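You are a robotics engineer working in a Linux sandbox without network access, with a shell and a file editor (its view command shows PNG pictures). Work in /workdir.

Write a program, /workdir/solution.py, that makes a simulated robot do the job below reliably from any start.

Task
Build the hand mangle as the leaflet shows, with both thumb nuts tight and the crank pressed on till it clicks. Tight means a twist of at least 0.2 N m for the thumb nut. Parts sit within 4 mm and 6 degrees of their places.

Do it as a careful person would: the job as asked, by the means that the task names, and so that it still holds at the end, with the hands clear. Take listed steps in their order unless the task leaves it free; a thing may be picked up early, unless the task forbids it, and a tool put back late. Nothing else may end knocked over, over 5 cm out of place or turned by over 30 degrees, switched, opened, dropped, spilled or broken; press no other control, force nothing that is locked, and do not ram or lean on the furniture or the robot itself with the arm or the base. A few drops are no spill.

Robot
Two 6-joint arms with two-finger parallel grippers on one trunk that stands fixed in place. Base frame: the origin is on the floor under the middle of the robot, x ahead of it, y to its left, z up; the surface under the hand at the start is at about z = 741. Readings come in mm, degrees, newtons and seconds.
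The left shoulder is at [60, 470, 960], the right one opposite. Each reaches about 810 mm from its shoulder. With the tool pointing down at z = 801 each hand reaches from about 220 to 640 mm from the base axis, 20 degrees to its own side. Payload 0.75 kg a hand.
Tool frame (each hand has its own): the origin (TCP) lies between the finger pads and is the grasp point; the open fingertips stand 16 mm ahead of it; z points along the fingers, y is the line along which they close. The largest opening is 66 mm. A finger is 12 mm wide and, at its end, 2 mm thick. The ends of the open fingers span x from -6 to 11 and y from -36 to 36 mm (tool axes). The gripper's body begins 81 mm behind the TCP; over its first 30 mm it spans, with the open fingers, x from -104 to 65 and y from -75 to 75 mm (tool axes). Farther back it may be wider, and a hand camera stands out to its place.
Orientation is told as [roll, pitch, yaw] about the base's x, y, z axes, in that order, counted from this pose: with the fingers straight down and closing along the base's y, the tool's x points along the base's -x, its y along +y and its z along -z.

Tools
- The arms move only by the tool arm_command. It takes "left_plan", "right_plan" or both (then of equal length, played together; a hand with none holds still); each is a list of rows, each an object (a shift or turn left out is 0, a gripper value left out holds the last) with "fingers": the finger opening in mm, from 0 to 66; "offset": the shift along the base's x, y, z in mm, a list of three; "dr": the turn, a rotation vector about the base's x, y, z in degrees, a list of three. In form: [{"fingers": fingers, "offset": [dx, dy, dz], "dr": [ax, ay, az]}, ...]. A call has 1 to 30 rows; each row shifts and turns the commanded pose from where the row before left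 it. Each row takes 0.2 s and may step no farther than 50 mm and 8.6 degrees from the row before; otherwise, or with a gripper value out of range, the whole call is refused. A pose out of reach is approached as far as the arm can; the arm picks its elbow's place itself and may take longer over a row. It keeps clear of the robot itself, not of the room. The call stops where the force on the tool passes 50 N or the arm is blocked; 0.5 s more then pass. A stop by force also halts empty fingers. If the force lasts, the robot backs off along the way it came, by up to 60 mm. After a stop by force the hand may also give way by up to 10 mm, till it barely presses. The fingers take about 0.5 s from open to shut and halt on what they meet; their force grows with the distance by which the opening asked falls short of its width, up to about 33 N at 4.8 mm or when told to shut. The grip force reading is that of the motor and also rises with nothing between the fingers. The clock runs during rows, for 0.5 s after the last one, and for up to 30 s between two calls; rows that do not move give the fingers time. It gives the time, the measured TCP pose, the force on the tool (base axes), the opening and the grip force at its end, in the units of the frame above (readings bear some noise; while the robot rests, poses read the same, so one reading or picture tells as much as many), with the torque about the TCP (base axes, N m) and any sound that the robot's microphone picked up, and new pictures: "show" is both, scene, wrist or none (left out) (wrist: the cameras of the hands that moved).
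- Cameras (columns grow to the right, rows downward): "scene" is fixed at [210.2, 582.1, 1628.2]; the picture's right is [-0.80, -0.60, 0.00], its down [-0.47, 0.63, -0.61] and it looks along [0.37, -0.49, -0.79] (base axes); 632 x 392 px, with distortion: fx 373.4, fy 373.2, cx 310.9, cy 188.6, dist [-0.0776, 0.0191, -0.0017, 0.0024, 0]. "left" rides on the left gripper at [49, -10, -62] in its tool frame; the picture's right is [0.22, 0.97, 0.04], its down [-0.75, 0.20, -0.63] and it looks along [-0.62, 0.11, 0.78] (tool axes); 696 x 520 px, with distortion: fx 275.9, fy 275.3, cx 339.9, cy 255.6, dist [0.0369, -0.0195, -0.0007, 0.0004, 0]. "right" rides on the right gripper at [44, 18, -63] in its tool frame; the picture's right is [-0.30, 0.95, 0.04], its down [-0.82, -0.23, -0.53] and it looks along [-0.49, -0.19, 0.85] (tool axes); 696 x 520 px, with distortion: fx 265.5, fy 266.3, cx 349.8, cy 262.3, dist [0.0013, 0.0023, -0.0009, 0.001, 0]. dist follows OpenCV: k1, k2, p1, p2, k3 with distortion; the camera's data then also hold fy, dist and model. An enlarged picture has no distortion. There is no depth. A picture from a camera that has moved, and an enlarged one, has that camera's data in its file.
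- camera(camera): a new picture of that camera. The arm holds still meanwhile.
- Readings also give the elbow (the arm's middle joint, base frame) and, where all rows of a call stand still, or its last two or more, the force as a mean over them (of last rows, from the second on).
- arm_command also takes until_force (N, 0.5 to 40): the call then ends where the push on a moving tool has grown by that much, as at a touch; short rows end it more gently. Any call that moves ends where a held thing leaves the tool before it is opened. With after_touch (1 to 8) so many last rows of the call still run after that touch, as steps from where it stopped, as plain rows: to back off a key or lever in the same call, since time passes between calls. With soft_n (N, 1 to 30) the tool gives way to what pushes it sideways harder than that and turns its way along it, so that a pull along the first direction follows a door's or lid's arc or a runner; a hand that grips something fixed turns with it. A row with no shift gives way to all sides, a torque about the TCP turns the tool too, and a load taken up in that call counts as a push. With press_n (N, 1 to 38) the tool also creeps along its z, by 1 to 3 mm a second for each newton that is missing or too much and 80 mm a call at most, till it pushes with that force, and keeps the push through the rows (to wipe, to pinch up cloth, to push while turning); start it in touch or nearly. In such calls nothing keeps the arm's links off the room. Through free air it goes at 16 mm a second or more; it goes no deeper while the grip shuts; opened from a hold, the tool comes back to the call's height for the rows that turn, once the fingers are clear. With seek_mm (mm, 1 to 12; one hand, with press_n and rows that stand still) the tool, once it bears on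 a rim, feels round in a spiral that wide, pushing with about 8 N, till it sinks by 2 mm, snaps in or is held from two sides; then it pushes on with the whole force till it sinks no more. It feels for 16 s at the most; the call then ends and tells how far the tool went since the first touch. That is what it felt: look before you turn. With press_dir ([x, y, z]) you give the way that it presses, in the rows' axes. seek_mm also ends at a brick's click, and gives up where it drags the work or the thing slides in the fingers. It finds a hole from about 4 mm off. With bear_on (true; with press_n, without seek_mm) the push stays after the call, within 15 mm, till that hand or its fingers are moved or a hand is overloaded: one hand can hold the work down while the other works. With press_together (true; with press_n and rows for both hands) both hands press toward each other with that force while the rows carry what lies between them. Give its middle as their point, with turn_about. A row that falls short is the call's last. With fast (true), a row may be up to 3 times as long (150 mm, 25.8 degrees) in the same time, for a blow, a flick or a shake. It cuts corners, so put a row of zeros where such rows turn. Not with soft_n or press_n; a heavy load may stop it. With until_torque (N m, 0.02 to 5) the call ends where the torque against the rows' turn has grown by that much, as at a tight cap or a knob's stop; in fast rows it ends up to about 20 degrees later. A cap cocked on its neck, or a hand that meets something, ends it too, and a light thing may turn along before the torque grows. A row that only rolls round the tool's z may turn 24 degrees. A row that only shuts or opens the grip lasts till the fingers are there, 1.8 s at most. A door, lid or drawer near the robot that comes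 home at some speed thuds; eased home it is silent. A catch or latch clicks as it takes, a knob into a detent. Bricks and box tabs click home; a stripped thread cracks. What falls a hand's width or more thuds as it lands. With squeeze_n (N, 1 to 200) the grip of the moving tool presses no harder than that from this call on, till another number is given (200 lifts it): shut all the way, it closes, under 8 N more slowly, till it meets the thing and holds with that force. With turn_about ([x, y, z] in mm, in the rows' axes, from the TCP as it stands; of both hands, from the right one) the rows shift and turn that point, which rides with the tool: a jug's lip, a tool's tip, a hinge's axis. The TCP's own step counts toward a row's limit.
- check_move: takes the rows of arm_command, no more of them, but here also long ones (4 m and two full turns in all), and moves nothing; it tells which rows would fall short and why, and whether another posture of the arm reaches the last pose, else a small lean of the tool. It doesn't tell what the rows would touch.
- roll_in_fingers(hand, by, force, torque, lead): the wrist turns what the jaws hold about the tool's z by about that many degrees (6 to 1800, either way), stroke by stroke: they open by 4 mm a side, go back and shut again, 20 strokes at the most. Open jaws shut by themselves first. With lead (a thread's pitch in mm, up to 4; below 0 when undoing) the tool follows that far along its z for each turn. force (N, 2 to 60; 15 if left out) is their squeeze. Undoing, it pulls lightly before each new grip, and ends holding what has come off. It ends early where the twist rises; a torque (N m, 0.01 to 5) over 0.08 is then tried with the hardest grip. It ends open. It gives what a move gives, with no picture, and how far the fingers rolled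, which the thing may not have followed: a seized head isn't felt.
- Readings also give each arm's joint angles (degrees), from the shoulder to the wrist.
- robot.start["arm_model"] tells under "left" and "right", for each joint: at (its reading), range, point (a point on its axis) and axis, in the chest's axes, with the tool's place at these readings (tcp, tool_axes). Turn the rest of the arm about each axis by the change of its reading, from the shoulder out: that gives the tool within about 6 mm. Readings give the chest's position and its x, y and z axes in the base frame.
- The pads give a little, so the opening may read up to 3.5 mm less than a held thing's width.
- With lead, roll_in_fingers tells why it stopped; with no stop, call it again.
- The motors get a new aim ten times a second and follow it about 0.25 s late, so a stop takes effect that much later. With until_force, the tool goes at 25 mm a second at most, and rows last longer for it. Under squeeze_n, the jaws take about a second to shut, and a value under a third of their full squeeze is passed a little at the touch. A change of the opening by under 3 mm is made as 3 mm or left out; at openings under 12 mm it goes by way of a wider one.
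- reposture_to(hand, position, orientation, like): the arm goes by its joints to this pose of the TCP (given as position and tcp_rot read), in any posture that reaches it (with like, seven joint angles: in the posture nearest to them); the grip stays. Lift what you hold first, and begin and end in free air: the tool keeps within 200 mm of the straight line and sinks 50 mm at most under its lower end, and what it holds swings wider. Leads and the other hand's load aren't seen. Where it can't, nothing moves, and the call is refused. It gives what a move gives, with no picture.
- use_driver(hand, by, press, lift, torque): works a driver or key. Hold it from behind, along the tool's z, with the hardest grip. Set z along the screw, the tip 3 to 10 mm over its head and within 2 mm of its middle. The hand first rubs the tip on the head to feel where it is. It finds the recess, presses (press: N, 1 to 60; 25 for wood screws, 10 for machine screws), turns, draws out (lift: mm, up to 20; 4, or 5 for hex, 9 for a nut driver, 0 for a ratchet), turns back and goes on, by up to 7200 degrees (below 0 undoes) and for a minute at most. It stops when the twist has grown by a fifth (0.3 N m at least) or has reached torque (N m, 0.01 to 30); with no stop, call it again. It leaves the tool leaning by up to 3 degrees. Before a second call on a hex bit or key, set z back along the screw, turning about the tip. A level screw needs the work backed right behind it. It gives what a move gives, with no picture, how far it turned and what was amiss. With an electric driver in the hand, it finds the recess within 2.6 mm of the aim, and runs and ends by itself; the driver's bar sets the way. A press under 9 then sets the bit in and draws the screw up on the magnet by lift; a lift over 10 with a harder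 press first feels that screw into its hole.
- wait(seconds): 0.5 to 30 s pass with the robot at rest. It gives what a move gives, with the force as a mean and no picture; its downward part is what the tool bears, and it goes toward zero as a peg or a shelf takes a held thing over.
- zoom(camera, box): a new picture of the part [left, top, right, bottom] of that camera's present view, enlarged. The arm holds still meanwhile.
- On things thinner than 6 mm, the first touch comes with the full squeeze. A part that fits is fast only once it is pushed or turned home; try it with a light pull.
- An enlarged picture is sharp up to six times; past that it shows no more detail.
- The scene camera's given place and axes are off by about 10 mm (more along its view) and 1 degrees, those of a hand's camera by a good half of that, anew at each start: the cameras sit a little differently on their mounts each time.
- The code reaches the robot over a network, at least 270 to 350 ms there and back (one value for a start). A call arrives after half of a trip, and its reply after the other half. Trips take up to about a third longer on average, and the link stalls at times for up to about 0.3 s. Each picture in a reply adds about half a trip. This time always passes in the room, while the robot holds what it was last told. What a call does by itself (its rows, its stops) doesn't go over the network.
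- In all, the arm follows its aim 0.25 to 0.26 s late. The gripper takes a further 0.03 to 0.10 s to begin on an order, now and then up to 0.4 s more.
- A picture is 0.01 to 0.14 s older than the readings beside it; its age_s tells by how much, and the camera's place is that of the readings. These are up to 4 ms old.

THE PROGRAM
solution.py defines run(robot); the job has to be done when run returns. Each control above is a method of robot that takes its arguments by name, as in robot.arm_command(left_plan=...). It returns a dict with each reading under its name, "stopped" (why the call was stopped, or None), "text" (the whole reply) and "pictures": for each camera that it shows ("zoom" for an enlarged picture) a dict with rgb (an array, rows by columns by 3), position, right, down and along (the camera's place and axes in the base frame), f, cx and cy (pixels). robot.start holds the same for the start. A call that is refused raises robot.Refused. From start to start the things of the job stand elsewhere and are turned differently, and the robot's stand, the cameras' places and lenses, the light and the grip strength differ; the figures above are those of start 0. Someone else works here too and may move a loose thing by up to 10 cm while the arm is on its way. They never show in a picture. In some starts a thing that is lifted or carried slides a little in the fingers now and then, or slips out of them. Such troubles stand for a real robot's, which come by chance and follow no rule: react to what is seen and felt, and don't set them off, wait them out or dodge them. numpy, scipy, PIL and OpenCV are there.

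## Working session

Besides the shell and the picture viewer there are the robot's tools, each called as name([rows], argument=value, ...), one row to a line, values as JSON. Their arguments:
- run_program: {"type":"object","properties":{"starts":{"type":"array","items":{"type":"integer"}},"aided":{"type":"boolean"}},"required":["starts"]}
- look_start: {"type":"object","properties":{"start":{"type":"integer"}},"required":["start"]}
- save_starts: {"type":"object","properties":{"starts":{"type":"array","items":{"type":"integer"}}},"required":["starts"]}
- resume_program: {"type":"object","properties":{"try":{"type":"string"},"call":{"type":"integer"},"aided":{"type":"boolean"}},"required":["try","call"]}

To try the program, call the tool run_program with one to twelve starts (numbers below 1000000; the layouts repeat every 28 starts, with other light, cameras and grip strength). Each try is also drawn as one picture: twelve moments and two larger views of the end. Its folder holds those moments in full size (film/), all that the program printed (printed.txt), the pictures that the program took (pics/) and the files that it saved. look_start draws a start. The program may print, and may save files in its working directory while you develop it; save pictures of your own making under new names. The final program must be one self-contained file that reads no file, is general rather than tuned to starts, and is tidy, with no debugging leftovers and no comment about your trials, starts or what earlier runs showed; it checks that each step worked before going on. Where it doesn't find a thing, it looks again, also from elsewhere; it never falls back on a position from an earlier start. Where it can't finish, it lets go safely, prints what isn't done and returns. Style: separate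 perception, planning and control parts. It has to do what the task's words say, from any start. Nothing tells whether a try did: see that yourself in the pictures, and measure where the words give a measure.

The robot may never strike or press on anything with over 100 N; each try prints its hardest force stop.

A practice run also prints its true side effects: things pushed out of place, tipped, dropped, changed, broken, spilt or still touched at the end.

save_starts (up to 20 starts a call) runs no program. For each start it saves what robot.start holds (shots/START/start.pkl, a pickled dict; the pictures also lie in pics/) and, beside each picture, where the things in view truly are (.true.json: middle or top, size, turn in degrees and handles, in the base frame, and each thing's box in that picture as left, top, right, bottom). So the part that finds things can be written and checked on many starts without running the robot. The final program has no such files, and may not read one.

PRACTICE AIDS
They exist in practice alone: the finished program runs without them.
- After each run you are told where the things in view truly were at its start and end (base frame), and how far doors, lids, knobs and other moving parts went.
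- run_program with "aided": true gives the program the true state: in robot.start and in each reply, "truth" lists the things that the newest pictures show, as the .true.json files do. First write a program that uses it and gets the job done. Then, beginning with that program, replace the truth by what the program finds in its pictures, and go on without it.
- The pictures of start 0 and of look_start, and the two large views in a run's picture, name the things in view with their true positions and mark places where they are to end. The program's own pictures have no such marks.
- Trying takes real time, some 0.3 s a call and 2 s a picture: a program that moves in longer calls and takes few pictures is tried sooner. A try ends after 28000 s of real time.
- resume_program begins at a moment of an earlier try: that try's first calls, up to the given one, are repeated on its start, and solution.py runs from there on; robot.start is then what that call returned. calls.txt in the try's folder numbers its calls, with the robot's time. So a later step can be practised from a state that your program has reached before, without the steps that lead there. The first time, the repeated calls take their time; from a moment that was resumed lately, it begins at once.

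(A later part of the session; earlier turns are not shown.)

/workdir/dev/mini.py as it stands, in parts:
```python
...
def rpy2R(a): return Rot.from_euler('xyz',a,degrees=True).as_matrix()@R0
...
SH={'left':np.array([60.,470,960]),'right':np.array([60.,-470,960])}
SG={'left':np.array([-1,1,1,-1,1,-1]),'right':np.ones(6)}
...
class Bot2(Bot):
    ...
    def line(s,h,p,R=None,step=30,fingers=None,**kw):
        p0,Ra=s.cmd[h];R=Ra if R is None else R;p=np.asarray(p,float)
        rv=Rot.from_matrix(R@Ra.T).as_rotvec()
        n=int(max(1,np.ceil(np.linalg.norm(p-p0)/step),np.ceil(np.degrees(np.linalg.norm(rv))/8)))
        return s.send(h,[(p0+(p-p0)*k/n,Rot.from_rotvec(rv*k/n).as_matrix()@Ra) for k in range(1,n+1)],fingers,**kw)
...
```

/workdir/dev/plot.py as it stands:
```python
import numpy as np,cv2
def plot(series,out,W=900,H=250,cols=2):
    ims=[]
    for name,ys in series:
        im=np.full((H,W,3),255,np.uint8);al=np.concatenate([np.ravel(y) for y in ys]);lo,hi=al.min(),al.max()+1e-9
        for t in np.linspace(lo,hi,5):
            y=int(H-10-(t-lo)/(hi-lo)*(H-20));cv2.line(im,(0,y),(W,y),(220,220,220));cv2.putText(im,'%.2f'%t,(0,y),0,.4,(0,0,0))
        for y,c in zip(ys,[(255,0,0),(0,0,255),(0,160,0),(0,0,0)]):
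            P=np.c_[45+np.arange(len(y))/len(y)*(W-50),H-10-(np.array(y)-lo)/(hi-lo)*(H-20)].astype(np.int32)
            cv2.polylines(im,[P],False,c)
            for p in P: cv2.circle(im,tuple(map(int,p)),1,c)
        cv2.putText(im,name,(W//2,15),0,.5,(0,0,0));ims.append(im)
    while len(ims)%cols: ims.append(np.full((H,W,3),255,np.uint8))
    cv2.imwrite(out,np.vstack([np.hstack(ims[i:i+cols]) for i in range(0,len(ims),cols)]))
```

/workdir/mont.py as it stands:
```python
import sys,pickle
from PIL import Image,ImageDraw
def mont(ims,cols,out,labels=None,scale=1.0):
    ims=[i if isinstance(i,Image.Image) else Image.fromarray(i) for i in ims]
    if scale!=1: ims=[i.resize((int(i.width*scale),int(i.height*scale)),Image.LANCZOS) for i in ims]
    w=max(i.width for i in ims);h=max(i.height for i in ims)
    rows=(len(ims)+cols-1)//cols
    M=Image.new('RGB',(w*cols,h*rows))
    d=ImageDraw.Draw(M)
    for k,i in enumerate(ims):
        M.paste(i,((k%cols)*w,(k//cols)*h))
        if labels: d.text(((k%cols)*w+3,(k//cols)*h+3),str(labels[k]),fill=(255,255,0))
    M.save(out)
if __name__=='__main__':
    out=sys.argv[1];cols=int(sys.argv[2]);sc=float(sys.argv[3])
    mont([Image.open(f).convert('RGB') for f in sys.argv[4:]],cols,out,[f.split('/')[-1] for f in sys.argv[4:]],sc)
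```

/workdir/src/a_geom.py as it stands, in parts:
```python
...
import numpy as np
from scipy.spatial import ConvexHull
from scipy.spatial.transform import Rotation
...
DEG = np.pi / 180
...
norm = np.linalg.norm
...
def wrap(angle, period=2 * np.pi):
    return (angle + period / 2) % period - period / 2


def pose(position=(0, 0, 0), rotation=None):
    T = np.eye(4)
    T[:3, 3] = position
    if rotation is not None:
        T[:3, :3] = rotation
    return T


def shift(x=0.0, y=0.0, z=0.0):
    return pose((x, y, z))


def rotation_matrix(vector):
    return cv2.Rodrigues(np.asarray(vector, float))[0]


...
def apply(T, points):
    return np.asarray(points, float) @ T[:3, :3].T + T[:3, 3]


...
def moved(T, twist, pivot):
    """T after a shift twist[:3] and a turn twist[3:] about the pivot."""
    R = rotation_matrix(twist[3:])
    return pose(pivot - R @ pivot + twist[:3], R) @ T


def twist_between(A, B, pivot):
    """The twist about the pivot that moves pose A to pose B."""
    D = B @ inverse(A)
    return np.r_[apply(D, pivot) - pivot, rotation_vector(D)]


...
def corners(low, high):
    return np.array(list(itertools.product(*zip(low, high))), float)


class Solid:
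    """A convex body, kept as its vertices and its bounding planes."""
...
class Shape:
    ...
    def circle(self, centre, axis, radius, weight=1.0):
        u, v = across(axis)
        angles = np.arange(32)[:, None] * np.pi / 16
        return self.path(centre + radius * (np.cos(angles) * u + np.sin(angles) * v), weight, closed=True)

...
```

```bash
cd /workdir && cat > src/b1_robot.py <<'EOF'
# =============================================================================
# Model of the robot
# =============================================================================

DOWNWARD = np.diag([-1.0, 1.0, -1.0])
WIDEST = 66.0
FINGERTIP = 15.5
PAD_MIDDLE = 3.0


def spins(axis, angles):
    """Rotation matrices about the axis numbered 0, 1 or 2, for an array of angles."""
    i, j = (axis + 1) % 3, (axis + 2) % 3
    R = np.zeros(np.shape(angles) + (3, 3))
    R[..., axis, axis] = 1
    R[..., i, i] = R[..., j, j] = np.cos(angles)
    R[..., j, i] = np.sin(angles)
    R[..., i, j] = -R[..., j, i]
    return R


class Linkage:
    """An arm's kinematics, with the elbow up and the wrist bent one way; all methods take arrays of postures."""

    UPPER_ARM = np.array([59.5, 0.0, 300.0])
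    FOREARM = 300.0
    HAND = 199.75
    LOW = np.array([-130, -95, 21, -165, 9, -168]) * DEG
    HIGH = np.array([130, 68, 160, 165, 121, 168]) * DEG
    SPARE = np.array([5, 4, 11, 8, 7, 7]) * DEG

    def __init__(self, shoulder):
        self.shoulder = np.asarray(shoulder, float)

    def chain(self, q):
        """The joints' axes, a point on each axis, and the tool's pose."""
        waist = spins(2, q[..., 0])
        elbow = self.shoulder + waist @ spins(1, q[..., 1]) @ self.UPPER_ARM
        forearm = waist @ spins(1, q[..., 1] + q[..., 2]) @ spins(2, q[..., 3])
        wrist = elbow + self.FOREARM * forearm[..., 2]
        tool = np.zeros(q.shape[:-1] + (4, 4))
        tool[..., :3, :3] = forearm @ spins(1, q[..., 4]) @ spins(2, q[..., 5])
        tool[..., :3, 3] = wrist + self.HAND * tool[..., :3, 2]
        tool[..., 3, 3] = 1
        shoulder = np.broadcast_to(self.shoulder, elbow.shape)
        axes = [waist[..., 2], waist[..., 1], waist[..., 1], forearm[..., 2], forearm[..., 1], tool[..., :3, 2]]
        return np.stack(axes, -2), np.stack([shoulder, shoulder, elbow, wrist, wrist, wrist], -2), tool

    def tool(self, q):
        return self.chain(q)[2]

    def jacobian(self, q, pivot):
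        axes, points, _ = self.chain(q)
        return np.c_[np.cross(axes, pivot - points), axes].T

    def joints(self, tool):
        """The posture for a tool pose; out of reach the elbow comes out straight, which is beyond its limit."""
        wrist = tool[..., :3, 3] - self.HAND * tool[..., :3, 2] - self.shoulder
        upper, crook = norm(self.UPPER_ARM), np.arctan2(self.UPPER_ARM[0], self.UPPER_ARM[2])
        cosine = ((wrist ** 2).sum(-1) - upper ** 2 - self.FOREARM ** 2) / (2 * upper * self.FOREARM)
        bend = np.arccos(np.clip(cosine, -1, 1))
        waist = np.arctan2(wrist[..., 1], wrist[..., 0])
        lean = (np.arctan2(norm(wrist[..., :2], axis=-1), wrist[..., 2])
                - np.arctan2(self.FOREARM * np.sin(bend), upper + self.FOREARM * np.cos(bend)))
        R = spins(1, -lean - bend) @ spins(2, -waist) @ tool[..., :3, :3]
        return np.stack([waist, lean - crook, bend + crook, np.arctan2(R[..., 1, 2], R[..., 0, 2]),
                         np.arccos(np.clip(R[..., 2, 2], -1, 1)), np.arctan2(R[..., 2, 1], -R[..., 2, 0])], -1)

    @classmethod
    def slack(cls, q):
        """Above 0 a posture can be taken; above 1 it leaves room for corrections."""
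        return (np.minimum(q - cls.LOW, cls.HIGH - q) / cls.SPARE).min(-1)


class Gripper:
    """The hand's bulk in its tool frame: balls for clearance, solids for what it hides from a camera."""

    def __init__(self, camera):
        self.lens = camera[:3, 3]
        eye = self.lens - 9 * camera[:3, 2]
        body = [(*eye, 17), (eye[0] + 2, 0.7 * eye[1], -88, 14), (35, 0.3 * eye[1], -95, 15)]
        body += [(x, y, -93, 15) for y in np.arange(-63, 64, 18) for x in np.array([-1, 1]) * (19 - abs(y) / 4.2)]
        body += [(x, y, -118, 22) for x in (-40, -65, -90) for y in (-8, 8)]
        body += [(0, 0, z, 34) for z in range(-125, -216, -30)]
        self.body = np.array(body, float)
        finger = []
        for depth in (1.2, 4.5, 8.5, 13, 19, 26, 35, 46, 59, 73, 87):
            low, high, inner, outer = self._section(depth)
            radius = (outer - inner) / 2
            count = int(np.ceil((high - low - 2 * radius) / max(1.3 * radius, 3.5))) + 1
            finger += [(x, inner + radius, FINGERTIP - depth, radius)
                       for x in np.linspace(low + 0.8 * radius, high - 0.8 * radius, count)]
        self.finger = np.array(finger)

    @staticmethod
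    def _section(depth):
        """A finger's extent in x, and its inner and outer face, at some depth behind its tip."""
        depth = min(depth, 70)
        return -2.5 - 0.31 * depth, 9 + 0.33 * depth, 0.05 * depth, 2.2 + 0.36 * depth

    def balls(self, opening):
        """Rows of centre and radius; the fingers' come first."""
        finger = self.finger + (0, opening / 2, 0, 0)
        return np.r_[finger, finger * (1, -1, 1, 1), self.body]

    def fingers(self, opening, margin):
        solids = []
        for side in (-1, 1):
            points = []
            for depth in (-margin, 70, 97):
                low, high, inner, outer = self._section(depth)
                points += [(x, side * (y + opening / 2), FINGERTIP - depth)
                           for x in (low - margin, high + margin) for y in (inner - margin / 2, outer + margin)]
            solids.append(Solid(points))
        return solids

    def solids(self, opening):
        boxes = [((-30, -77, -106), (30, 77, -80)), ((-110, -25, -138), (0, 25, -98)),
                 ((-35, -35, -230), (35, 35, -100)), (self.lens - (12, 18, 36), self.lens + (24, 18, 8))]
        return self.fingers(opening, 2.0) + [Solid(corners(*box)) for box in boxes]
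EOF
cat > src/g1_servo.py <<'EOF'
# =============================================================================
# Control: moving the arms
# =============================================================================

class Servo:
    """Learns how far the soft joints trail their command, and commands them so that they end where they should.

    A joint trails by its sag under the arm's and the load's weight, by its play against the way it last moved,
    and by a slow wander. A Kalman filter tracks these, and the error of the commanded pose as it is counted here.
    """

    COMMAND, SAG, PLAY, WANDER, LOAD = slice(0, 6), slice(6, 12), slice(12, 18), slice(18, 24), 24
    GIVE = np.array([1.3, 0.22, 0.25, 5.5, 1.55, 5.5]) * DEG
    RESTLESS = np.array([0.15, 0.2, 0.2, 0.2, 0.2, 0.2]) * DEG

    def __init__(self, linkage, q):
        self.linkage = linkage
        self.state = np.r_[np.zeros(6), np.array([0, 0.17, 0.15, 0.8, 0.55, 2.0]) * DEG,
                           np.array([0.11, 0.56, 0.42, 0.16, 0.16, 0.09]) * DEG, np.zeros(7)]
        self.covariance = np.diag(np.r_[np.zeros(6), 0.35 * self.state[6:18], self.RESTLESS, 0] ** 2)
        self.heading = np.zeros(6)
        self.command = None
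        self.restart(q, 4.0)

    def _terms(self, q, heading):
        """The matrix that turns the state into each joint's lag."""
        axes, points, tool = self.linkage.chain(q)
        weights = [(0.8, (points[1] + points[2]) / 2, 2), (0.7, 0.4 * points[2] + 0.6 * points[3], 3),
                   (0.7, apply(tool, (-10, 0, -115)), 6), (1.0, tool[:3, 3], 6)]
        torques = [-9.81e-3 * mass * np.cross(axes, centre - points)[:, 2] * (np.arange(6) < bearers)
                   for mass, centre, bearers in weights]
        return np.c_[np.zeros((6, 6)), np.diag(sum(torques[:3])), -np.diag(heading), np.eye(6), self.GIVE * torques[3]]

    def _forget(self, index, errors):
        self.covariance[index, :] = self.covariance[:, index] = 0
        self.covariance[index, index] = np.diag(np.square(errors)) if np.ndim(errors) else errors ** 2

    def restart(self, q, doubt):
        """Works the commanded pose out anew, after a call that has changed it by itself."""
        self.command = self.linkage.tool(q - self._terms(q, self.heading) @ self.state)
        self._forget(self.COMMAND, doubt * np.repeat([1.0, 0.15 * DEG], 3))

    def carry(self, mass):
        self.state[self.LOAD] = mass
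        self._forget(self.LOAD, 0.5 * mass)

    @property
    def aim(self):
        """The posture in which the arm would rest in free air."""
        q = self.linkage.joints(self.command)
        return q + self._terms(q, self.heading) @ self.state

    def rows(self, postures):
        """The rows of an arm command that lead from the aim through these postures."""
        rows, before = [], self.aim
        for q in postures:
            self.heading = np.clip(self.heading + (q - before) / (0.04 * DEG), -1, 1)
            command = self.linkage.tool(q - self._terms(q, self.heading) @ self.state)
            step = twist_between(self.command, command, self.command[:3, 3])
            rows.append({'offset': step[:3].tolist(), 'dr': (step[3:] / DEG).tolist()})
            self.command, before = command, q
        return rows

    def age(self, seconds):
        keep = np.ones(len(self.state))
        keep[self.WANDER] = np.exp(-seconds / self.MEMORY)
        self.state *= keep
        self.covariance *= np.outer(keep, keep)
        self.covariance[self.WANDER, self.WANDER] += np.diag((1 - keep[self.WANDER] ** 2) * self.RESTLESS ** 2)

    MEMORY = 6.0

    def learn(self, q):
        """Takes in the posture at which a move through free air has ended."""
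        terms = self._terms(q, self.heading)
        terms[:, self.COMMAND] = np.linalg.solve(self.linkage.jacobian(q, self.command[:3, 3]),
                                                 block_diag(np.eye(3), self.command[:3, :3]))
        spread = terms @ self.covariance @ terms.T + np.eye(6) * (0.03 * DEG) ** 2
        gain = np.linalg.solve(spread, terms @ self.covariance).T
        self.state += gain @ wrap(q - self.aim)
        self.covariance -= gain @ spread @ gain.T
        self.command = shift(*self.state[:3]) @ self.command @ pose(rotation=rotation_matrix(self.state[3:6]))
        self.state[self.COMMAND] = 0
EOF
sed -i 's/^from scipy.spatial import ConvexHull/from scipy.linalg import block_diag\nfrom scipy.spatial import ConvexHull/' src/a_geom.py
cat > dev/servo_t.py <<'EOF'
from lib import *
from scipy.optimize import minimize
def run(verbose=False):
  E=[];S=[]
  for st in range(4):
    L=pickle.load(open(f'../runs/012_start{st}/data.pkl','rb'));s0=pickle.load(open(f'../shots/{st}/start.pkl','rb'))
    for h in('left','right'):
      lk=Linkage(mini.SH[h]);rd=lambda r:lk.joints(pose(r[h+'_position'],mini.rpy2R(r[h+'_tcp_rot'])))
      q=rd(s0);sv=Servo(lk,q);prev=q
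      for i,l in enumerate(L):
        c=l[0][h]*mini.SG[h];A,B=lk.tool(prev),lk.tool(c)
        sv.command=moved(sv.command,twist_between(A,B,A[:3,3]),sv.command[:3,3])
        sv.heading=np.clip(sv.heading+(c-prev)/np.maximum(sv.state[12:18],.001),-1,1);prev=c
        sv.age((l[1]+l[2])*.2+.5);q=rd(l[3]);T=lk.tool(q)
        k=(i-1)%12;typ=0 if k==0 else 1 if k==1 else 2 if k<9 else 3
        if i>12:E.append([typ,*twist_between(lk.tool(sv.aim),T,T[:3,3])*[1,1,1,57,57,57],*(q-sv.aim)/DEG])
        sv.learn(q)
      S.append(sv.state[6:18]/DEG)
  E=np.array(E)
  if verbose:
    print(np.array(S))
    for t in range(4): print(t,np.sqrt((E[E[:,0]==t,1:]**2).mean(0)))
  return np.sqrt((E[:,1:4]**2).mean())
run(True)
for m in(2,4,10,20):
  for r in(.6,1,1.6):
    Servo.MEMORY=m;Servo.RESTLESS=np.array([0.15, 0.2, 0.2, 0.2, 0.2, 0.2])*DEG*r;print(m,r,run())
EOF
cd dev && python3 servo_t.py
```

```text
[[0.   0.18 0.13 0.59 0.58 1.76 0.15 0.62 0.39 0.16 0.17 0.12]
 [0.   0.16 0.18 0.93 0.39 1.88 0.16 0.54 0.31 0.2  0.15 0.14]
 [0.   0.17 0.16 0.83 0.54 2.14 0.08 0.6  0.46 0.16 0.17 0.13]
 [0.   0.16 0.15 0.74 0.57 2.12 0.14 0.52 0.41 0.16 0.19 0.14]
 [0.   0.15 0.16 0.7  0.42 1.96 0.13 0.59 0.45 0.16 0.18 0.18]
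 [0.   0.17 0.13 0.54 0.45 3.02 0.11 0.52 0.42 0.26 0.15 0.18]
 [0.   0.15 0.16 0.69 0.31 2.07 0.18 0.63 0.37 0.15 0.21 0.15]
 [0.   0.17 0.14 0.68 0.39 2.68 0.11 0.59 0.35 0.14 0.22 0.14]]
0 [1.12 0.96 1.57 0.22 0.26 0.24 0.19 0.25 0.3  0.23 0.29 0.34]
1 [0.22 0.25 0.28 0.1  0.08 0.08 0.05 0.06 0.06 0.12 0.08 0.12]
2 [0.82 0.86 1.61 0.2  0.26 0.18 0.16 0.19 0.24 0.25 0.22 0.31]
3 [0.49 0.53 0.71 0.14 0.17 0.13 0.09 0.11 0.13 0.17 0.16 0.2 ]
2 0.6 0.9518764228496635
2 1 0.9497750134779451
2 1.6 0.9402098107596631
4 0.6 0.9724139261976752
4 1 0.9805215797696465
4 1.6 0.9788750784219036
10 0.6 1.004687485707694
10 1 1.0208004521461904
10 1.6 1.0289786902919
20 0.6 1.0259054405799426
20 1 1.041756826988802
20 1.6 1.0551927606062466
```

```bash
cd /workdir/dev && cat >> plot.py <<'EOF'
def scatter(series,out,W=600,H=380,cols=3):
    ims=[]
    for name,x,y,*c in series:
        im=np.full((H,W,3),255,np.uint8);x=np.asarray(x);y=np.asarray(y);c=c[0] if c else np.zeros(len(x),int)
        fx=lambda v:int(45+(v-x.min())/np.ptp(x)*(W-55));fy=lambda v:int(H-20-(v-y.min())/np.ptp(y)*(H-30))
        for t in np.linspace(y.min(),y.max(),7): cv2.line(im,(0,fy(t)),(W,fy(t)),(225,225,225));cv2.putText(im,'%.2f'%t,(0,fy(t)),0,.4,(0,0,0))
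        for t in np.linspace(x.min(),x.max(),7): cv2.line(im,(fx(t),0),(fx(t),H),(225,225,225));cv2.putText(im,'%.2f'%t,(fx(t)-20,H-3),0,.4,(0,0,0))
        for a,b,k in zip(x,y,c): cv2.circle(im,(fx(a),fy(b)),2,[(255,0,0),(0,0,255),(0,160,0),(0,0,0),(200,0,200)][int(k)%5],-1)
        cv2.putText(im,name,(W//2,15),0,.5,(0,0,0));ims.append(im)
    while len(ims)%cols: ims.append(np.full((H,W,3),255,np.uint8))
    cv2.imwrite(out,np.vstack([np.hstack(ims[i:i+cols]) for i in range(0,len(ims),cols)]))
EOF
cat > servo_t2.py <<'EOF'
from lib import *
from plot import scatter
Servo.MEMORY=1;E=[]
for st in range(4):
    L=pickle.load(open(f'../runs/012_start{st}/data.pkl','rb'));s0=pickle.load(open(f'../shots/{st}/start.pkl','rb'))
    for h in('left','right'):
      lk=Linkage(mini.SH[h]);rd=lambda r:lk.joints(pose(r[h+'_position'],mini.rpy2R(r[h+'_tcp_rot'])))
      q=rd(s0);sv=Servo(lk,q);prev=q
      for i,l in enumerate(L):
        c=l[0][h]*mini.SG[h];A,B=lk.tool(prev),lk.tool(c)
        sv.command=moved(sv.command,twist_between(A,B,A[:3,3]),sv.command[:3,3])
        h0=sv.heading
        sv.heading=np.clip(sv.heading+(c-prev)/np.maximum(sv.state[12:18],.001),-1,1);prev=c
        sv.age((l[1]+l[2])*.2+.5);q0=q;q=rd(l[3])
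        k=(i-1)%12;typ=0 if k==0 else 1 if k==1 else 2 if k<9 else 3
        st_=sv.state.copy();st_[12:]=0
        centre=lk.joints(sv.command)+sv._terms(q,sv.heading)@st_
        if i>12 and typ in(2,3): E.append([(centre-q0)/DEG,(centre-q)/DEG,np.where(typ==3,2,np.sign(h0)!=np.sign(sv.heading))])
        sv.learn(q)
E=np.array(E);sg=np.sign(E[:,0])
scatter([(str(j),E[:,0,j]*sg[:,j],E[:,1,j]*sg[:,j],E[:,2,j]) for j in range(6)],'../m.png')
EOF
python3 servo_t2.py
```

```text
(no output)
```

View /workdir/m.png

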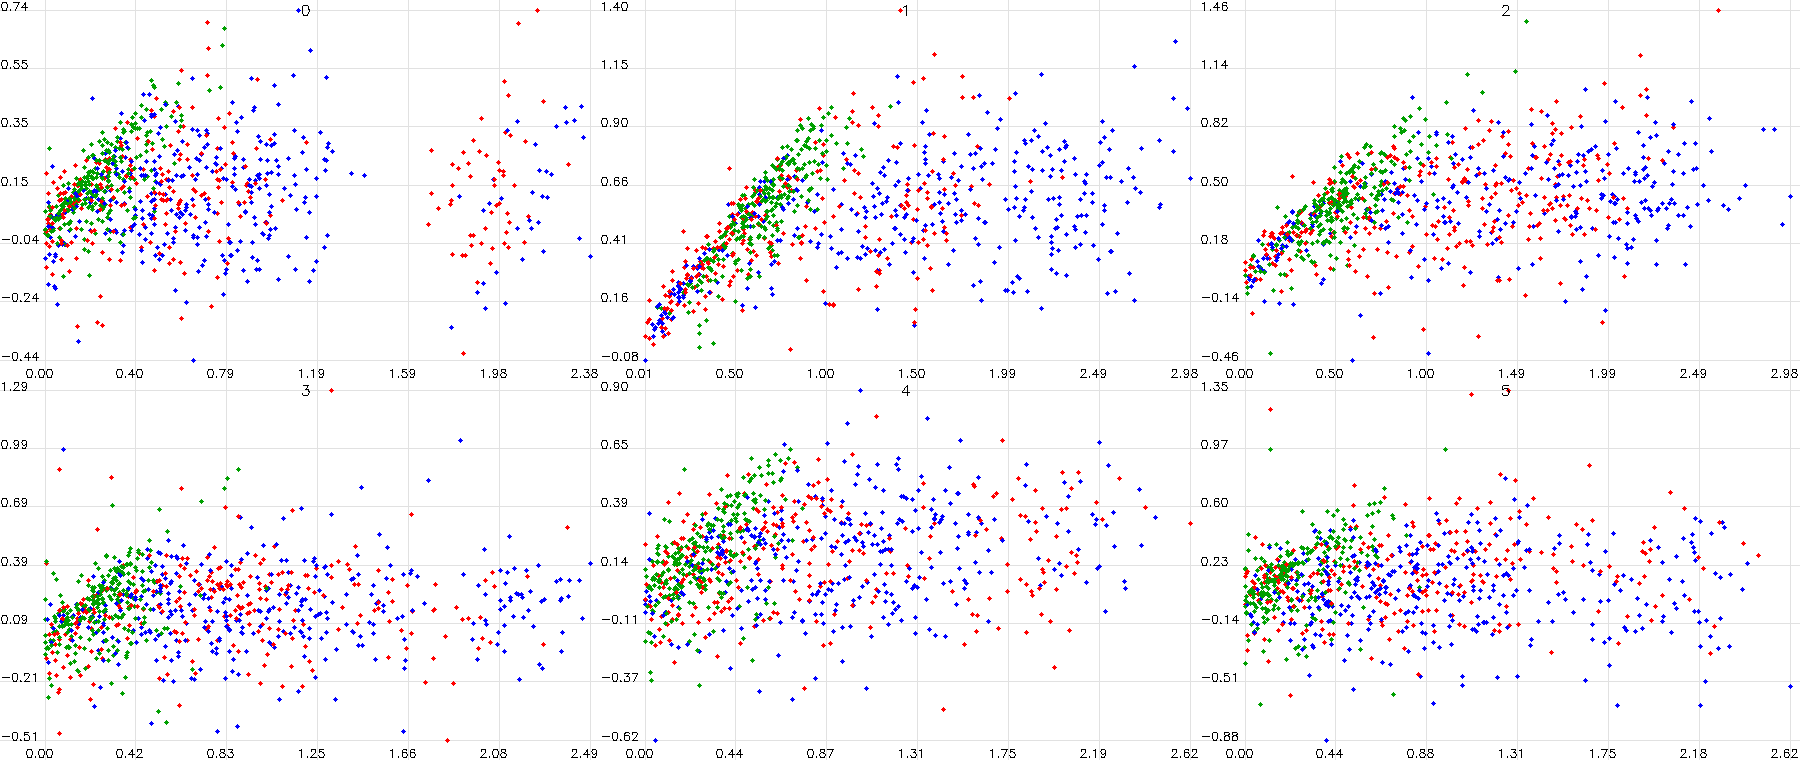

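```bash
cd /workdir/dev && cat > servo_t3.py <<'EOF'
from lib import *
from plot import scatter,plot
Servo.MEMORY=.3;out=[];RR=[]
per=np.geomspace(.15,60,30000)
for st in range(4):
    L=pickle.load(open(f'../runs/012_start{st}/data.pkl','rb'));s0=pickle.load(open(f'../shots/{st}/start.pkl','rb'))
    for h in('left','right'):
      lk=Linkage(mini.SH[h]);rd=lambda r:lk.joints(pose(r[h+'_position'],mini.rpy2R(r[h+'_tcp_rot'])))
      q=rd(s0);sv=Servo(lk,q);prev=q;E=[]
      for i,l in enumerate(L):
        c=l[0][h]*mini.SG[h];A,B=lk.tool(prev),lk.tool(c)
        sv.command=moved(sv.command,twist_between(A,B,A[:3,3]),sv.command[:3,3])
        sv.heading=np.clip(sv.heading+(c-prev)/np.maximum(sv.state[12:18],.001),-1,1);prev=c
        sv.age((l[1]+l[2])*.2+.5);q=rd(l[3]);sv.learn(q)
        E.append([q/DEG,sv.state[18:24]/DEG,np.full(6,l[3]['time_s']),np.full(6,(i-1)%12)])
      E=np.array(E)[13:];RR.append(E);m=np.isin(E[:,3,0],[0,2,3,4,5,6,7,8]);s=''
      for j in range(6):
        P=np.abs(np.exp(2j*np.pi*E[m,0,j]/per[:,None])@E[m,1,j])*2/m.sum();k=P.argmax();s+=' %.2f:%.2f'%(per[k],P[k])
      s+=' | time'
      for j in range(6):
        P=np.abs(np.exp(2j*np.pi*E[m,2,j]/per[:,None])@E[m,1,j])*2/m.sum();k=P.argmax();s+=' %.2f:%.2f'%(per[k],P[k])
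      print(st,h[0],s)
R=np.array(RR)[:,:,1].reshape(8,-1,12,6)
for a in range(11): print(a,a+1,(R[:,:,a]*R[:,:,a+1]).mean((0,1))/np.sqrt((R[:,:,a]**2).mean((0,1))*(R[:,:,a+1]**2).mean((0,1))),R[:,:,a].std((0,1)),R[:,0::2,a].std(),R[:,1::2,a].std())
print(np.corrcoef(R[:,:,2:9].reshape(-1,6).T))
EOF
python3 servo_t3.py
```

```text
0 l  8.86:0.15 3.02:0.15 1.11:0.17 0.25:0.10 0.34:0.12 26.88:0.23 | time 55.34:0.13 16.70:0.14 0.22:0.21 0.19:0.10 1.24:0.13 39.74:0.18
0 r  5.99:0.12 0.85:0.17 0.40:0.19 0.15:0.14 18.76:0.14 7.29:0.16 | time 0.22:0.15 0.18:0.22 20.82:0.22 0.21:0.14 0.66:0.18 0.21:0.19
1 l  12.71:0.10 1.39:0.11 0.30:0.12 0.24:0.10 0.30:0.09 6.60:0.16 | time 0.44:0.10 0.26:0.11 0.21:0.11 0.33:0.10 1.38:0.11 1.20:0.16
1 r  15.56:0.09 1.46:0.14 0.28:0.15 0.42:0.10 21.84:0.17 43.84:0.16 | time 0.26:0.08 0.63:0.13 1.11:0.12 0.17:0.10 0.36:0.12 0.27:0.14
2 l  30.01:0.08 9.55:0.10 1.08:0.10 0.17:0.10 0.27:0.09 0.33:0.14 | time 0.43:0.08 1.10:0.11 0.35:0.11 0.38:0.09 0.63:0.11 0.20:0.15
2 r  0.18:0.09 5.45:0.14 8.38:0.14 0.16:0.12 0.82:0.12 1.92:0.17 | time 1.35:0.10 1.17:0.15 1.28:0.15 0.41:0.12 1.20:0.13 0.29:0.16
3 l  8.32:0.11 23.95:0.12 0.28:0.14 2.86:0.10 0.16:0.11 0.37:0.15 | time 54.01:0.11 1.02:0.13 0.20:0.14 0.47:0.08 0.17:0.11 0.20:0.13
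3 r  11.32:0.10 1.58:0.15 0.78:0.12 11.67:0.15 20.99:0.12 4.86:0.20 | time 0.20:0.10 0.60:0.15 0.20:0.12 0.30:0.14 0.15:0.11 0.20:0.15
0 1 [0.96 0.96 0.97 0.81 0.93 0.91] [0.15 0.2  0.23 0.21 0.2  0.29] 0.22483893763835774 0.21321648913131558
1 2 [0.37 0.66 0.38 0.13 0.29 0.05] [0.14 0.2  0.21 0.18 0.18 0.25] 0.20659425748892052 0.1915422197750544
2 3 [0.46 0.7  0.38 0.13 0.47 0.27] [0.13 0.18 0.22 0.18 0.2  0.23] 0.20043747343453225 0.184516747442909
3 4 [0.58 0.53 0.54 0.27 0.25 0.34] [0.17 0.2  0.2  0.19 0.16 0.27] 0.21418456532523872 0.18450789146257873
4 5 [0.4  0.66 0.48 0.17 0.43 0.19] [0.15 0.22 0.21 0.19 0.2  0.24] 0.2298522717517178 0.1703141689898541
5 6 [0.59 0.4  0.48 0.17 0.49 0.14] [0.14 0.2  0.21 0.18 0.2  0.23] 0.2199239819046055 0.16911066969489866
6 7 [0.52 0.56 0.59 0.   0.42 0.27] [0.16 0.21 0.23 0.2  0.2  0.26] 0.23060127228956356 0.18843315748533818
7 8 [ 0.42  0.32  0.45 -0.12  0.28  0.06] [0.15 0.19 0.24 0.17 0.19 0.22] 0.19419581341459008 0.20641253810073454
8 9 [0.87 0.88 0.85 0.56 0.7  0.65] [0.19 0.23 0.28 0.19 0.22 0.26] 0.24258740838196294 0.21499020548054473
9 10 [0.78 0.84 0.85 0.61 0.73 0.69] [0.15 0.21 0.22 0.16 0.2  0.22] 0.19932967214843275 0.1967706807157916
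10 11 [0.73 0.85 0.83 0.51 0.61 0.5 ] [0.14 0.19 0.23 0.18 0.2  0.24] 0.2114554444716885 0.1852727874022031
[[ 1.    0.06 -0.06 -0.46 -0.06  0.6 ]
 [ 0.06  1.   -0.4  -0.14  0.19  0.16]
 [-0.06 -0.4   1.    0.02 -0.54 -0.07]
 [-0.46 -0.14  0.02  1.    0.05 -0.65]
 [-0.06  0.19 -0.54  0.05  1.   -0.04]
 [ 0.6   0.16 -0.07 -0.65 -0.04  1.  ]]
```

```bash
cd /workdir/dev && cat > servo_t4.py <<'EOF'
from lib import *
from plot import scatter,plot
from scipy.optimize import minimize
Servo.MEMORY=.3;RR=[];JJ=[];DD=[];KK=[]
for st in range(4):
    L=pickle.load(open(f'../runs/012_start{st}/data.pkl','rb'));s0=pickle.load(open(f'../shots/{st}/start.pkl','rb'))
    for h in('left','right'):
      lk=Linkage(mini.SH[h]);rd=lambda r:lk.joints(pose(r[h+'_position'],mini.rpy2R(r[h+'_tcp_rot'])))
      q=rd(s0);sv=Servo(lk,q);prev=q;E=[];J=[];D=[]
      for i,l in enumerate(L):
        c=l[0][h]*mini.SG[h];A,B=lk.tool(prev),lk.tool(c)
        sv.command=moved(sv.command,twist_between(A,B,A[:3,3]),sv.command[:3,3]);D.append(twist_between(A,B,A[:3,3]))
        sv.heading=np.clip(sv.heading+(c-prev)/np.maximum(sv.state[12:18],.001),-1,1);prev=c
        sv.age((l[1]+l[2])*.2+.5);q=rd(l[3]);sv.learn(q)
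        E.append(sv.state[18:24].copy());J.append(lk.jacobian(q,lk.tool(q)[:3,3]))
      RR.append(E[13:]);JJ.append(J[13:]);DD.append(D[13:])
R=np.array(RR);J=np.array(JJ);D=np.array(DD);C=np.einsum('abij,abj->abi',J,R)*[1,1,1,57,57,57]
m=np.isin(np.arange(R.shape[1])%12,[0,2,3,4,5,6,7,8]);r=R[:,m].reshape(-1,6);Ji=np.linalg.inv(J[:,m].reshape(-1,6,6))
def nll(x):
    S=np.diag((x[:6]*DEG)**2)+Ji@np.diag((x[6:]*[1,1,1,DEG,DEG,DEG])**2)@Ji.transpose(0,2,1)
    return (np.linalg.slogdet(S)[1]+(r*np.linalg.solve(S,r[...,None])[...,0]).sum(1)).mean()
print(minimize(nll,np.r_[[.1]*6,.5,.5,.5,.1,.1,.1]).x)
plot([('%d pos'%k,C[k,:72,:3].T) for k in(0,1,4,7)]+[('%d rot'%k,C[k,:72,3:].T) for k in(0,1)],'../m.png')
EOF
python3 servo_t4.py
```

```text
[0.08 0.16 0.11 0.07 0.08 0.09 0.64 0.63 0.57 0.11 0.1  0.11]
```

View /workdir/m.png

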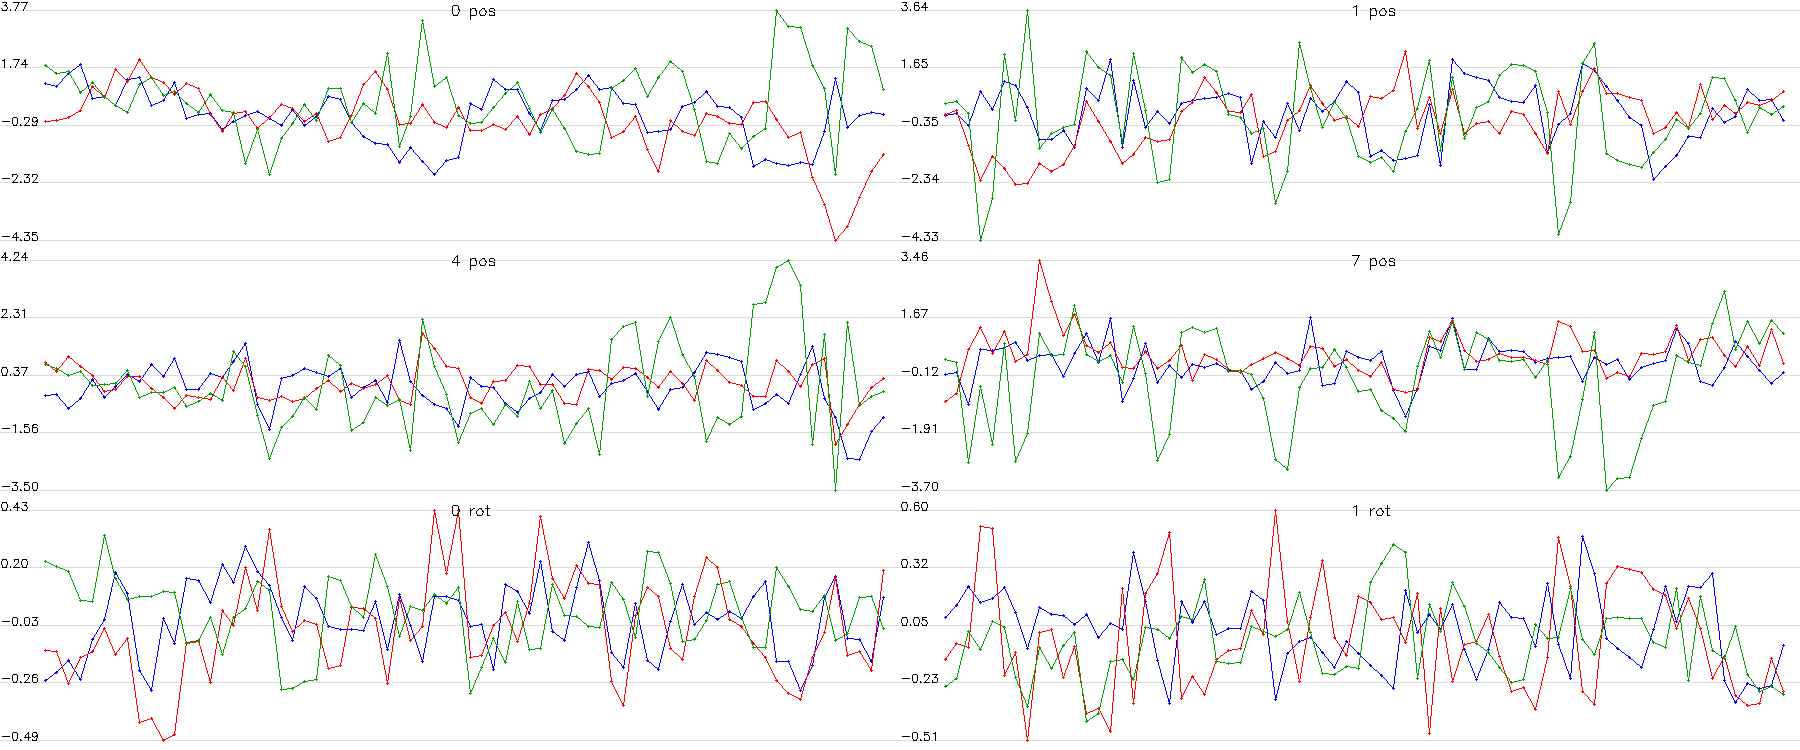

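```bash
cd /workdir/dev && cat > servo_t5.py <<'EOF'
from lib import *
from scipy.optimize import minimize
DATA=[]
for st in range(4):
    L=pickle.load(open(f'../runs/012_start{st}/data.pkl','rb'));s0=pickle.load(open(f'../shots/{st}/start.pkl','rb'));
    for h in('left','right'):
      lk=Linkage(mini.SH[h]);rd=lambda r:lk.joints(pose(r[h+'_position'],mini.rpy2R(r[h+'_tcp_rot'])))
      q=rd(s0);sv=Servo(lk,q);prev=q;rows=[]
      for i,l in enumerate(L):
        c=l[0][h]*mini.SG[h];A,B=lk.tool(prev),lk.tool(c);tw=twist_between(A,B,A[:3,3])
        sv.command=moved(sv.command,tw,sv.command[:3,3])
        sv.heading=np.clip(sv.heading+(c-prev)/np.maximum(sv.state[12:18],.001),-1,1);prev=c
        q=rd(l[3]);t=sv._terms(q,sv.heading)
        rows.append((q-lk.joints(sv.command),np.linalg.solve(lk.jacobian(q,sv.command[:3,3]),block_diag(np.eye(3),sv.command[:3,:3])),np.diag(t[:,6:12]),sv.heading.copy(),l[1]*(norm(tw)>1e-6),norm(tw[:3]),norm(tw[3:])/DEG))
      DATA.append(rows)
A=[np.array([[r[k] for r in rows] for rows in DATA]).swapaxes(0,1) for k in range(7)]
def run(p,v=False):
    x0=np.r_[np.zeros(6),[0,.17,.15,.75,.5,2.1],[.13,p[10],p[11],.17,.17,.14],[0,p[12],p[13],0,0,0]]*DEG
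    x=np.tile(x0,(8,1));P=np.tile(np.diag(np.r_[4,4,4,.01,.01,.01,.25*x0[6:]]**2),(8,1,1));ll=0;E=[]
    for i,(z,Ji,g,hd,n,d,a) in enumerate(zip(*A)):
        if i and (i-1)%12==1: continue
        H=np.concatenate([Ji,g[:,None]*np.eye(6),-hd[:,None]*np.eye(6),-(hd*abs(g))[:,None]*np.eye(6)],2)
        for k in range(3): P[:,k,k]+=p[0]**2+p[1]**2*n+(p[2]*d/100)**2;P[:,k+3,k+3]+=(p[3]**2+p[4]**2*n)*DEG**2
        S=H@P@H.transpose(0,2,1)+np.diag((np.array([p[5],p[6],p[6],p[7],p[7],p[7]])*DEG)**2)+Ji@np.diag(np.repeat([p[8],p[9]*DEG],3)**2)@Ji.transpose(0,2,1)
        r=z-np.einsum('aij,aj->ai',H,x);K=np.linalg.solve(S,H@P).transpose(0,2,1)
        ll+=(np.linalg.slogdet(S)[1]+(r*np.linalg.solve(S,r[...,None])[...,0]).sum(1)).mean()
        x=x+np.einsum('aij,aj->ai',K,r);P=P-K@S@K.transpose(0,2,1);P=(P+P.transpose(0,2,1))/2
        if i>12:E.append(np.c_[np.full(8,(i-1)%12),np.linalg.solve(Ji,r[...,None])[...,0]*[1,1,1,57,57,57]])
    if v:
        E=np.concatenate(E);print(x[:,6:]/DEG)
        for ks in([0],[2,3,4,5,6,7,8],[9,10,11]): print(np.sqrt((E[np.isin(E[:,0],ks),1:]**2).mean(0)))
    return ll/100
p=minimize(run,[.2,.1,.1,.03,.02,.03,.08,.08,.2,.1,.3,.2,.05,.05],options=dict(maxiter=40)).x;print(p.round(3).tolist());run(p,True)
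EOF
time python3 servo_t5.py
```

```text
[0.346, 0.11, 0.297, -0.013, 0.0, 0.069, 0.102, 0.067, 0.074, 0.11, 0.265, 0.361, 0.063, 0.008]
[[0.   0.17 0.14 0.57 0.41 1.7  0.13 0.3  0.38 0.14 0.17 0.14 0.   0.06 0.01 0.   0.   0.  ]
 [0.   0.15 0.16 0.85 0.44 2.08 0.16 0.28 0.35 0.16 0.16 0.14 0.   0.06 0.01 0.   0.   0.  ]
 [0.   0.17 0.15 0.72 0.46 1.95 0.09 0.26 0.43 0.17 0.15 0.13 0.   0.07 0.01 0.   0.   0.  ]
 [0.   0.16 0.16 0.76 0.49 1.79 0.12 0.25 0.4  0.16 0.19 0.13 0.   0.07 0.01 0.   0.   0.  ]
 [0.   0.16 0.17 0.79 0.39 1.99 0.14 0.26 0.39 0.17 0.17 0.16 0.   0.07 0.01 0.   0.   0.  ]
 [0.   0.16 0.16 0.77 0.43 2.11 0.09 0.23 0.39 0.17 0.18 0.15 0.   0.07 0.01 0.   0.   0.  ]
 [0.   0.16 0.17 0.76 0.44 2.28 0.16 0.32 0.34 0.15 0.19 0.14 0.   0.06 0.01 0.   0.   0.  ]
 [0.   0.16 0.17 0.74 0.48 1.82 0.1  0.31 0.35 0.15 0.21 0.13 0.   0.06 0.01 0.   0.   0.  ]]
[1.08 1.08 1.23 0.18 0.17 0.17]
[0.73 0.81 1.45 0.19 0.15 0.18]
[0.52 0.51 0.89 0.17 0.15 0.15]
real	0m10.625s
user	0m10.704s
sys	0m0.062s
```

```bash
cd /workdir && cat > src/g1_servo.py <<'EOF'
# =============================================================================
# Control: moving the arms
# =============================================================================

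class Servo:
    """Learns how far the soft joints trail their command, and commands them so that they end where they should.

    A joint trails by its sag under the arm's and the load's weight, and by its play against the way it last moved.
    A Kalman filter tracks these, and the error of the commanded pose as it is counted here.
    """

    GIVE = np.array([1.3, 0.22, 0.25, 5.5, 1.55, 5.5]) * DEG
    SCATTER = np.array([0.07, 0.1, 0.1, 0.07, 0.07, 0.07]) * DEG

    def __init__(self, linkage, q):
        self.linkage = linkage
        sag, play = [0, 0.16, 0.16, 0.75, 0.45, 2.0], [0.13, 0.56, 0.4, 0.16, 0.18, 0.14]
        self.state = np.r_[np.zeros(6), sag, play, 0] * DEG
        self.covariance = np.diag((0.25 * self.state) ** 2)
        self.heading = np.zeros(6)
        self.command = None
        self.restart(q)

    def _terms(self, q):
        """The matrix that turns the state into each joint's lag."""
        axes, points, tool = self.linkage.chain(q)
        weights = [(0.8, (points[1] + points[2]) / 2, 2), (0.7, 0.4 * points[2] + 0.6 * points[3], 3),
                   (0.7, apply(tool, (-10, 0, -115)), 6), (1.0, tool[:3, 3], 6)]
        *own, load = [-9.81e-3 * mass * np.cross(axes, centre - points)[:, 2] * (np.arange(6) < bearers)
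                      for mass, centre, bearers in weights]
        friction = np.r_[1, 0.5 + 0.115 * abs(sum(own)[1]), 1, 1, 1, 1]
        return np.c_[np.zeros((6, 6)), np.diag(sum(own)), -np.diag(friction * self.heading), self.GIVE * load]

    def _forget(self, index, errors):
        self.covariance[index, :] = self.covariance[:, index] = 0
        self.covariance[index, index] = np.square(errors)

    def restart(self, q):
        """Works the commanded pose out anew from a posture in free air."""
        self.rebase(self.linkage.tool(q - self._terms(q) @ self.state))

    def rebase(self, command):
        """Takes a guess at the commanded pose, after a call that has changed it by itself."""
        self.command = command
        self._forget(np.arange(6), np.repeat([5.0, 0.8 * DEG], 3))

    def carry(self, mass):
        self.state[-1] = mass
        self._forget([-1], 0.5 * mass)

    @property
    def aim(self):
        """The posture in which the arm would rest in free air."""
        q = self.linkage.joints(self.command)
        return q + self._terms(q + self._terms(q) @ self.state) @ self.state

    def rows(self, postures):
        """The rows of an arm command that lead from the aim through these postures."""
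        rows, before = [], self.aim
        for q in postures:
            self.heading = np.clip(self.heading + (q - before) / (0.04 * DEG), -1, 1)
            command = self.linkage.tool(q - self._terms(q) @ self.state)
            step = twist_between(self.command, command, self.command[:3, 3])
            pieces = int(max(norm(step[:3]) / 49.5, norm(step[3:]) / (8.5 * DEG))) + 1
            rows += pieces * [{'offset': (step[:3] / pieces).tolist(), 'dr': (step[3:] / pieces / DEG).tolist()}]
            self.covariance[:3, :3] += np.eye(3) * (0.12 / len(postures) + 0.012 + 0.002 * norm(step[:3]))
            self.command, before = command, q
        return rows

    def learn(self, q):
        """Takes in the posture at which a move through free air has ended."""
        to_joints = np.linalg.solve(self.linkage.jacobian(q, self.command[:3, 3]),
                                    block_diag(np.eye(3), self.command[:3, :3]))
        terms = np.c_[to_joints, self._terms(q)[:, 6:]]
        shake = 0.11 * DEG * to_joints[:, 3:]
        spread = terms @ self.covariance @ terms.T + np.diag(self.SCATTER ** 2) + shake @ shake.T
        gain = np.linalg.solve(spread, terms @ self.covariance).T
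        self.state += gain @ wrap(q - self.aim)
        self.covariance -= gain @ spread @ gain.T
        self.command = shift(*self.state[:3]) @ self.command @ pose(rotation=rotation_matrix(self.state[3:6]))
        self.state[:6] = 0
EOF
cat > dev/layouts.py <<'EOF'
import json,glob,numpy as np
def layout(k):
    out=[]
    for f in glob.glob(f'/workdir/shots/{k}/pics/*.true.json'):
        for t in json.load(open(f)):
            if not any(t['name']==o['name'] and t.get('centre')==o.get('centre') for o in out): out.append(t)
    return out
if __name__=='__main__':
    import collections
    for k in range(20):
        L=layout(k);b=[t for t in L if t['name']=='mangle base'][0]
        print(k,len(L),b['centre'][:2],b['yaw'],b['foot_top_z'][0],[ (t['name'],t.get('centre'),t.get('size'),t.get('yaw')) for t in L if not any(w in t['name'] for w in('mangle base','pan','shelf','top bar','roller','post','ch bearing','d bearing','k bearing','spring','washer','nut','crank'))])
EOF
python3 dev/layouts.py
```

```text
Traceback (most recent call last):
  File "/workdir/dev/layouts.py", line 11, in <module>
    L=layout(k);b=[t for t in L if t['name']=='mangle base'][0]
  File "/workdir/dev/layouts.py", line 6, in layout
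    if not any(t['name']==o['name'] and t.get('centre')==o.get('centre') for o in out): out.append(t)
           ~~~^^^^^^^^^^^^^^^^^^^^^^^^^^^^^^^^^^^^^^^^^^^^^^^^^^^^^^^^^^^^^^^^^^^^^^^^
  File "/workdir/dev/layouts.py", line 6, in <genexpr>
    if not any(t['name']==o['name'] and t.get('centre')==o.get('centre') for o in out): out.append(t)
               ~^^^^^^^^
TypeError: string indices must be integers, not 'str'
```

```bash
cd /workdir && python3 -c "
import json;d=json.load(open('shots/0/pics/000_scene.true.json'));print({k:(v if k!='things' else len(v)) for k,v in d.items()})"; sed -i "s/for t in json.load(open(f)):/for t in json.load(open(f))['things']:/" dev/layouts.py; python3 dev/layouts.py
```

```text
{'time_s': 0.0, 'things': 16}
0 16 [527.0, -15.0] -92.0 741.0 []
1 16 [594.0, 32.0] -111.0 735.0 []
2 16 [539.0, -49.0] -99.0 741.0 []
3 16 [547.0, -62.0] -91.0 734.0 []
4 16 [513.0, -31.0] -100.0 741.0 []
5 16 [520.0, 30.0] -92.0 743.0 []
6 16 [513.0, 15.0] -99.0 741.0 []
7 16 [533.0, 42.0] -103.0 748.0 []
8 16 [482.0, -149.0] -108.0 731.0 []
9 16 [511.0, -66.0] -94.0 744.0 []
10 16 [487.0, -2.0] -90.0 742.0 []
11 16 [584.0, -58.0] -107.0 740.0 []
12 16 [553.0, -11.0] -82.0 744.0 []
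13 16 [557.0, 55.0] -96.0 744.0 []
14 16 [566.0, 18.0] -107.0 750.0 []
15 16 [514.0, -31.0] -68.0 748.0 []
16 16 [544.0, -99.0] -110.0 744.0 []
17 16 [506.0, -17.0] -82.0 749.0 []
18 16 [466.0, 59.0] -86.0 747.0 []
19 16 [527.0, 28.0] -80.0 739.0 []
```

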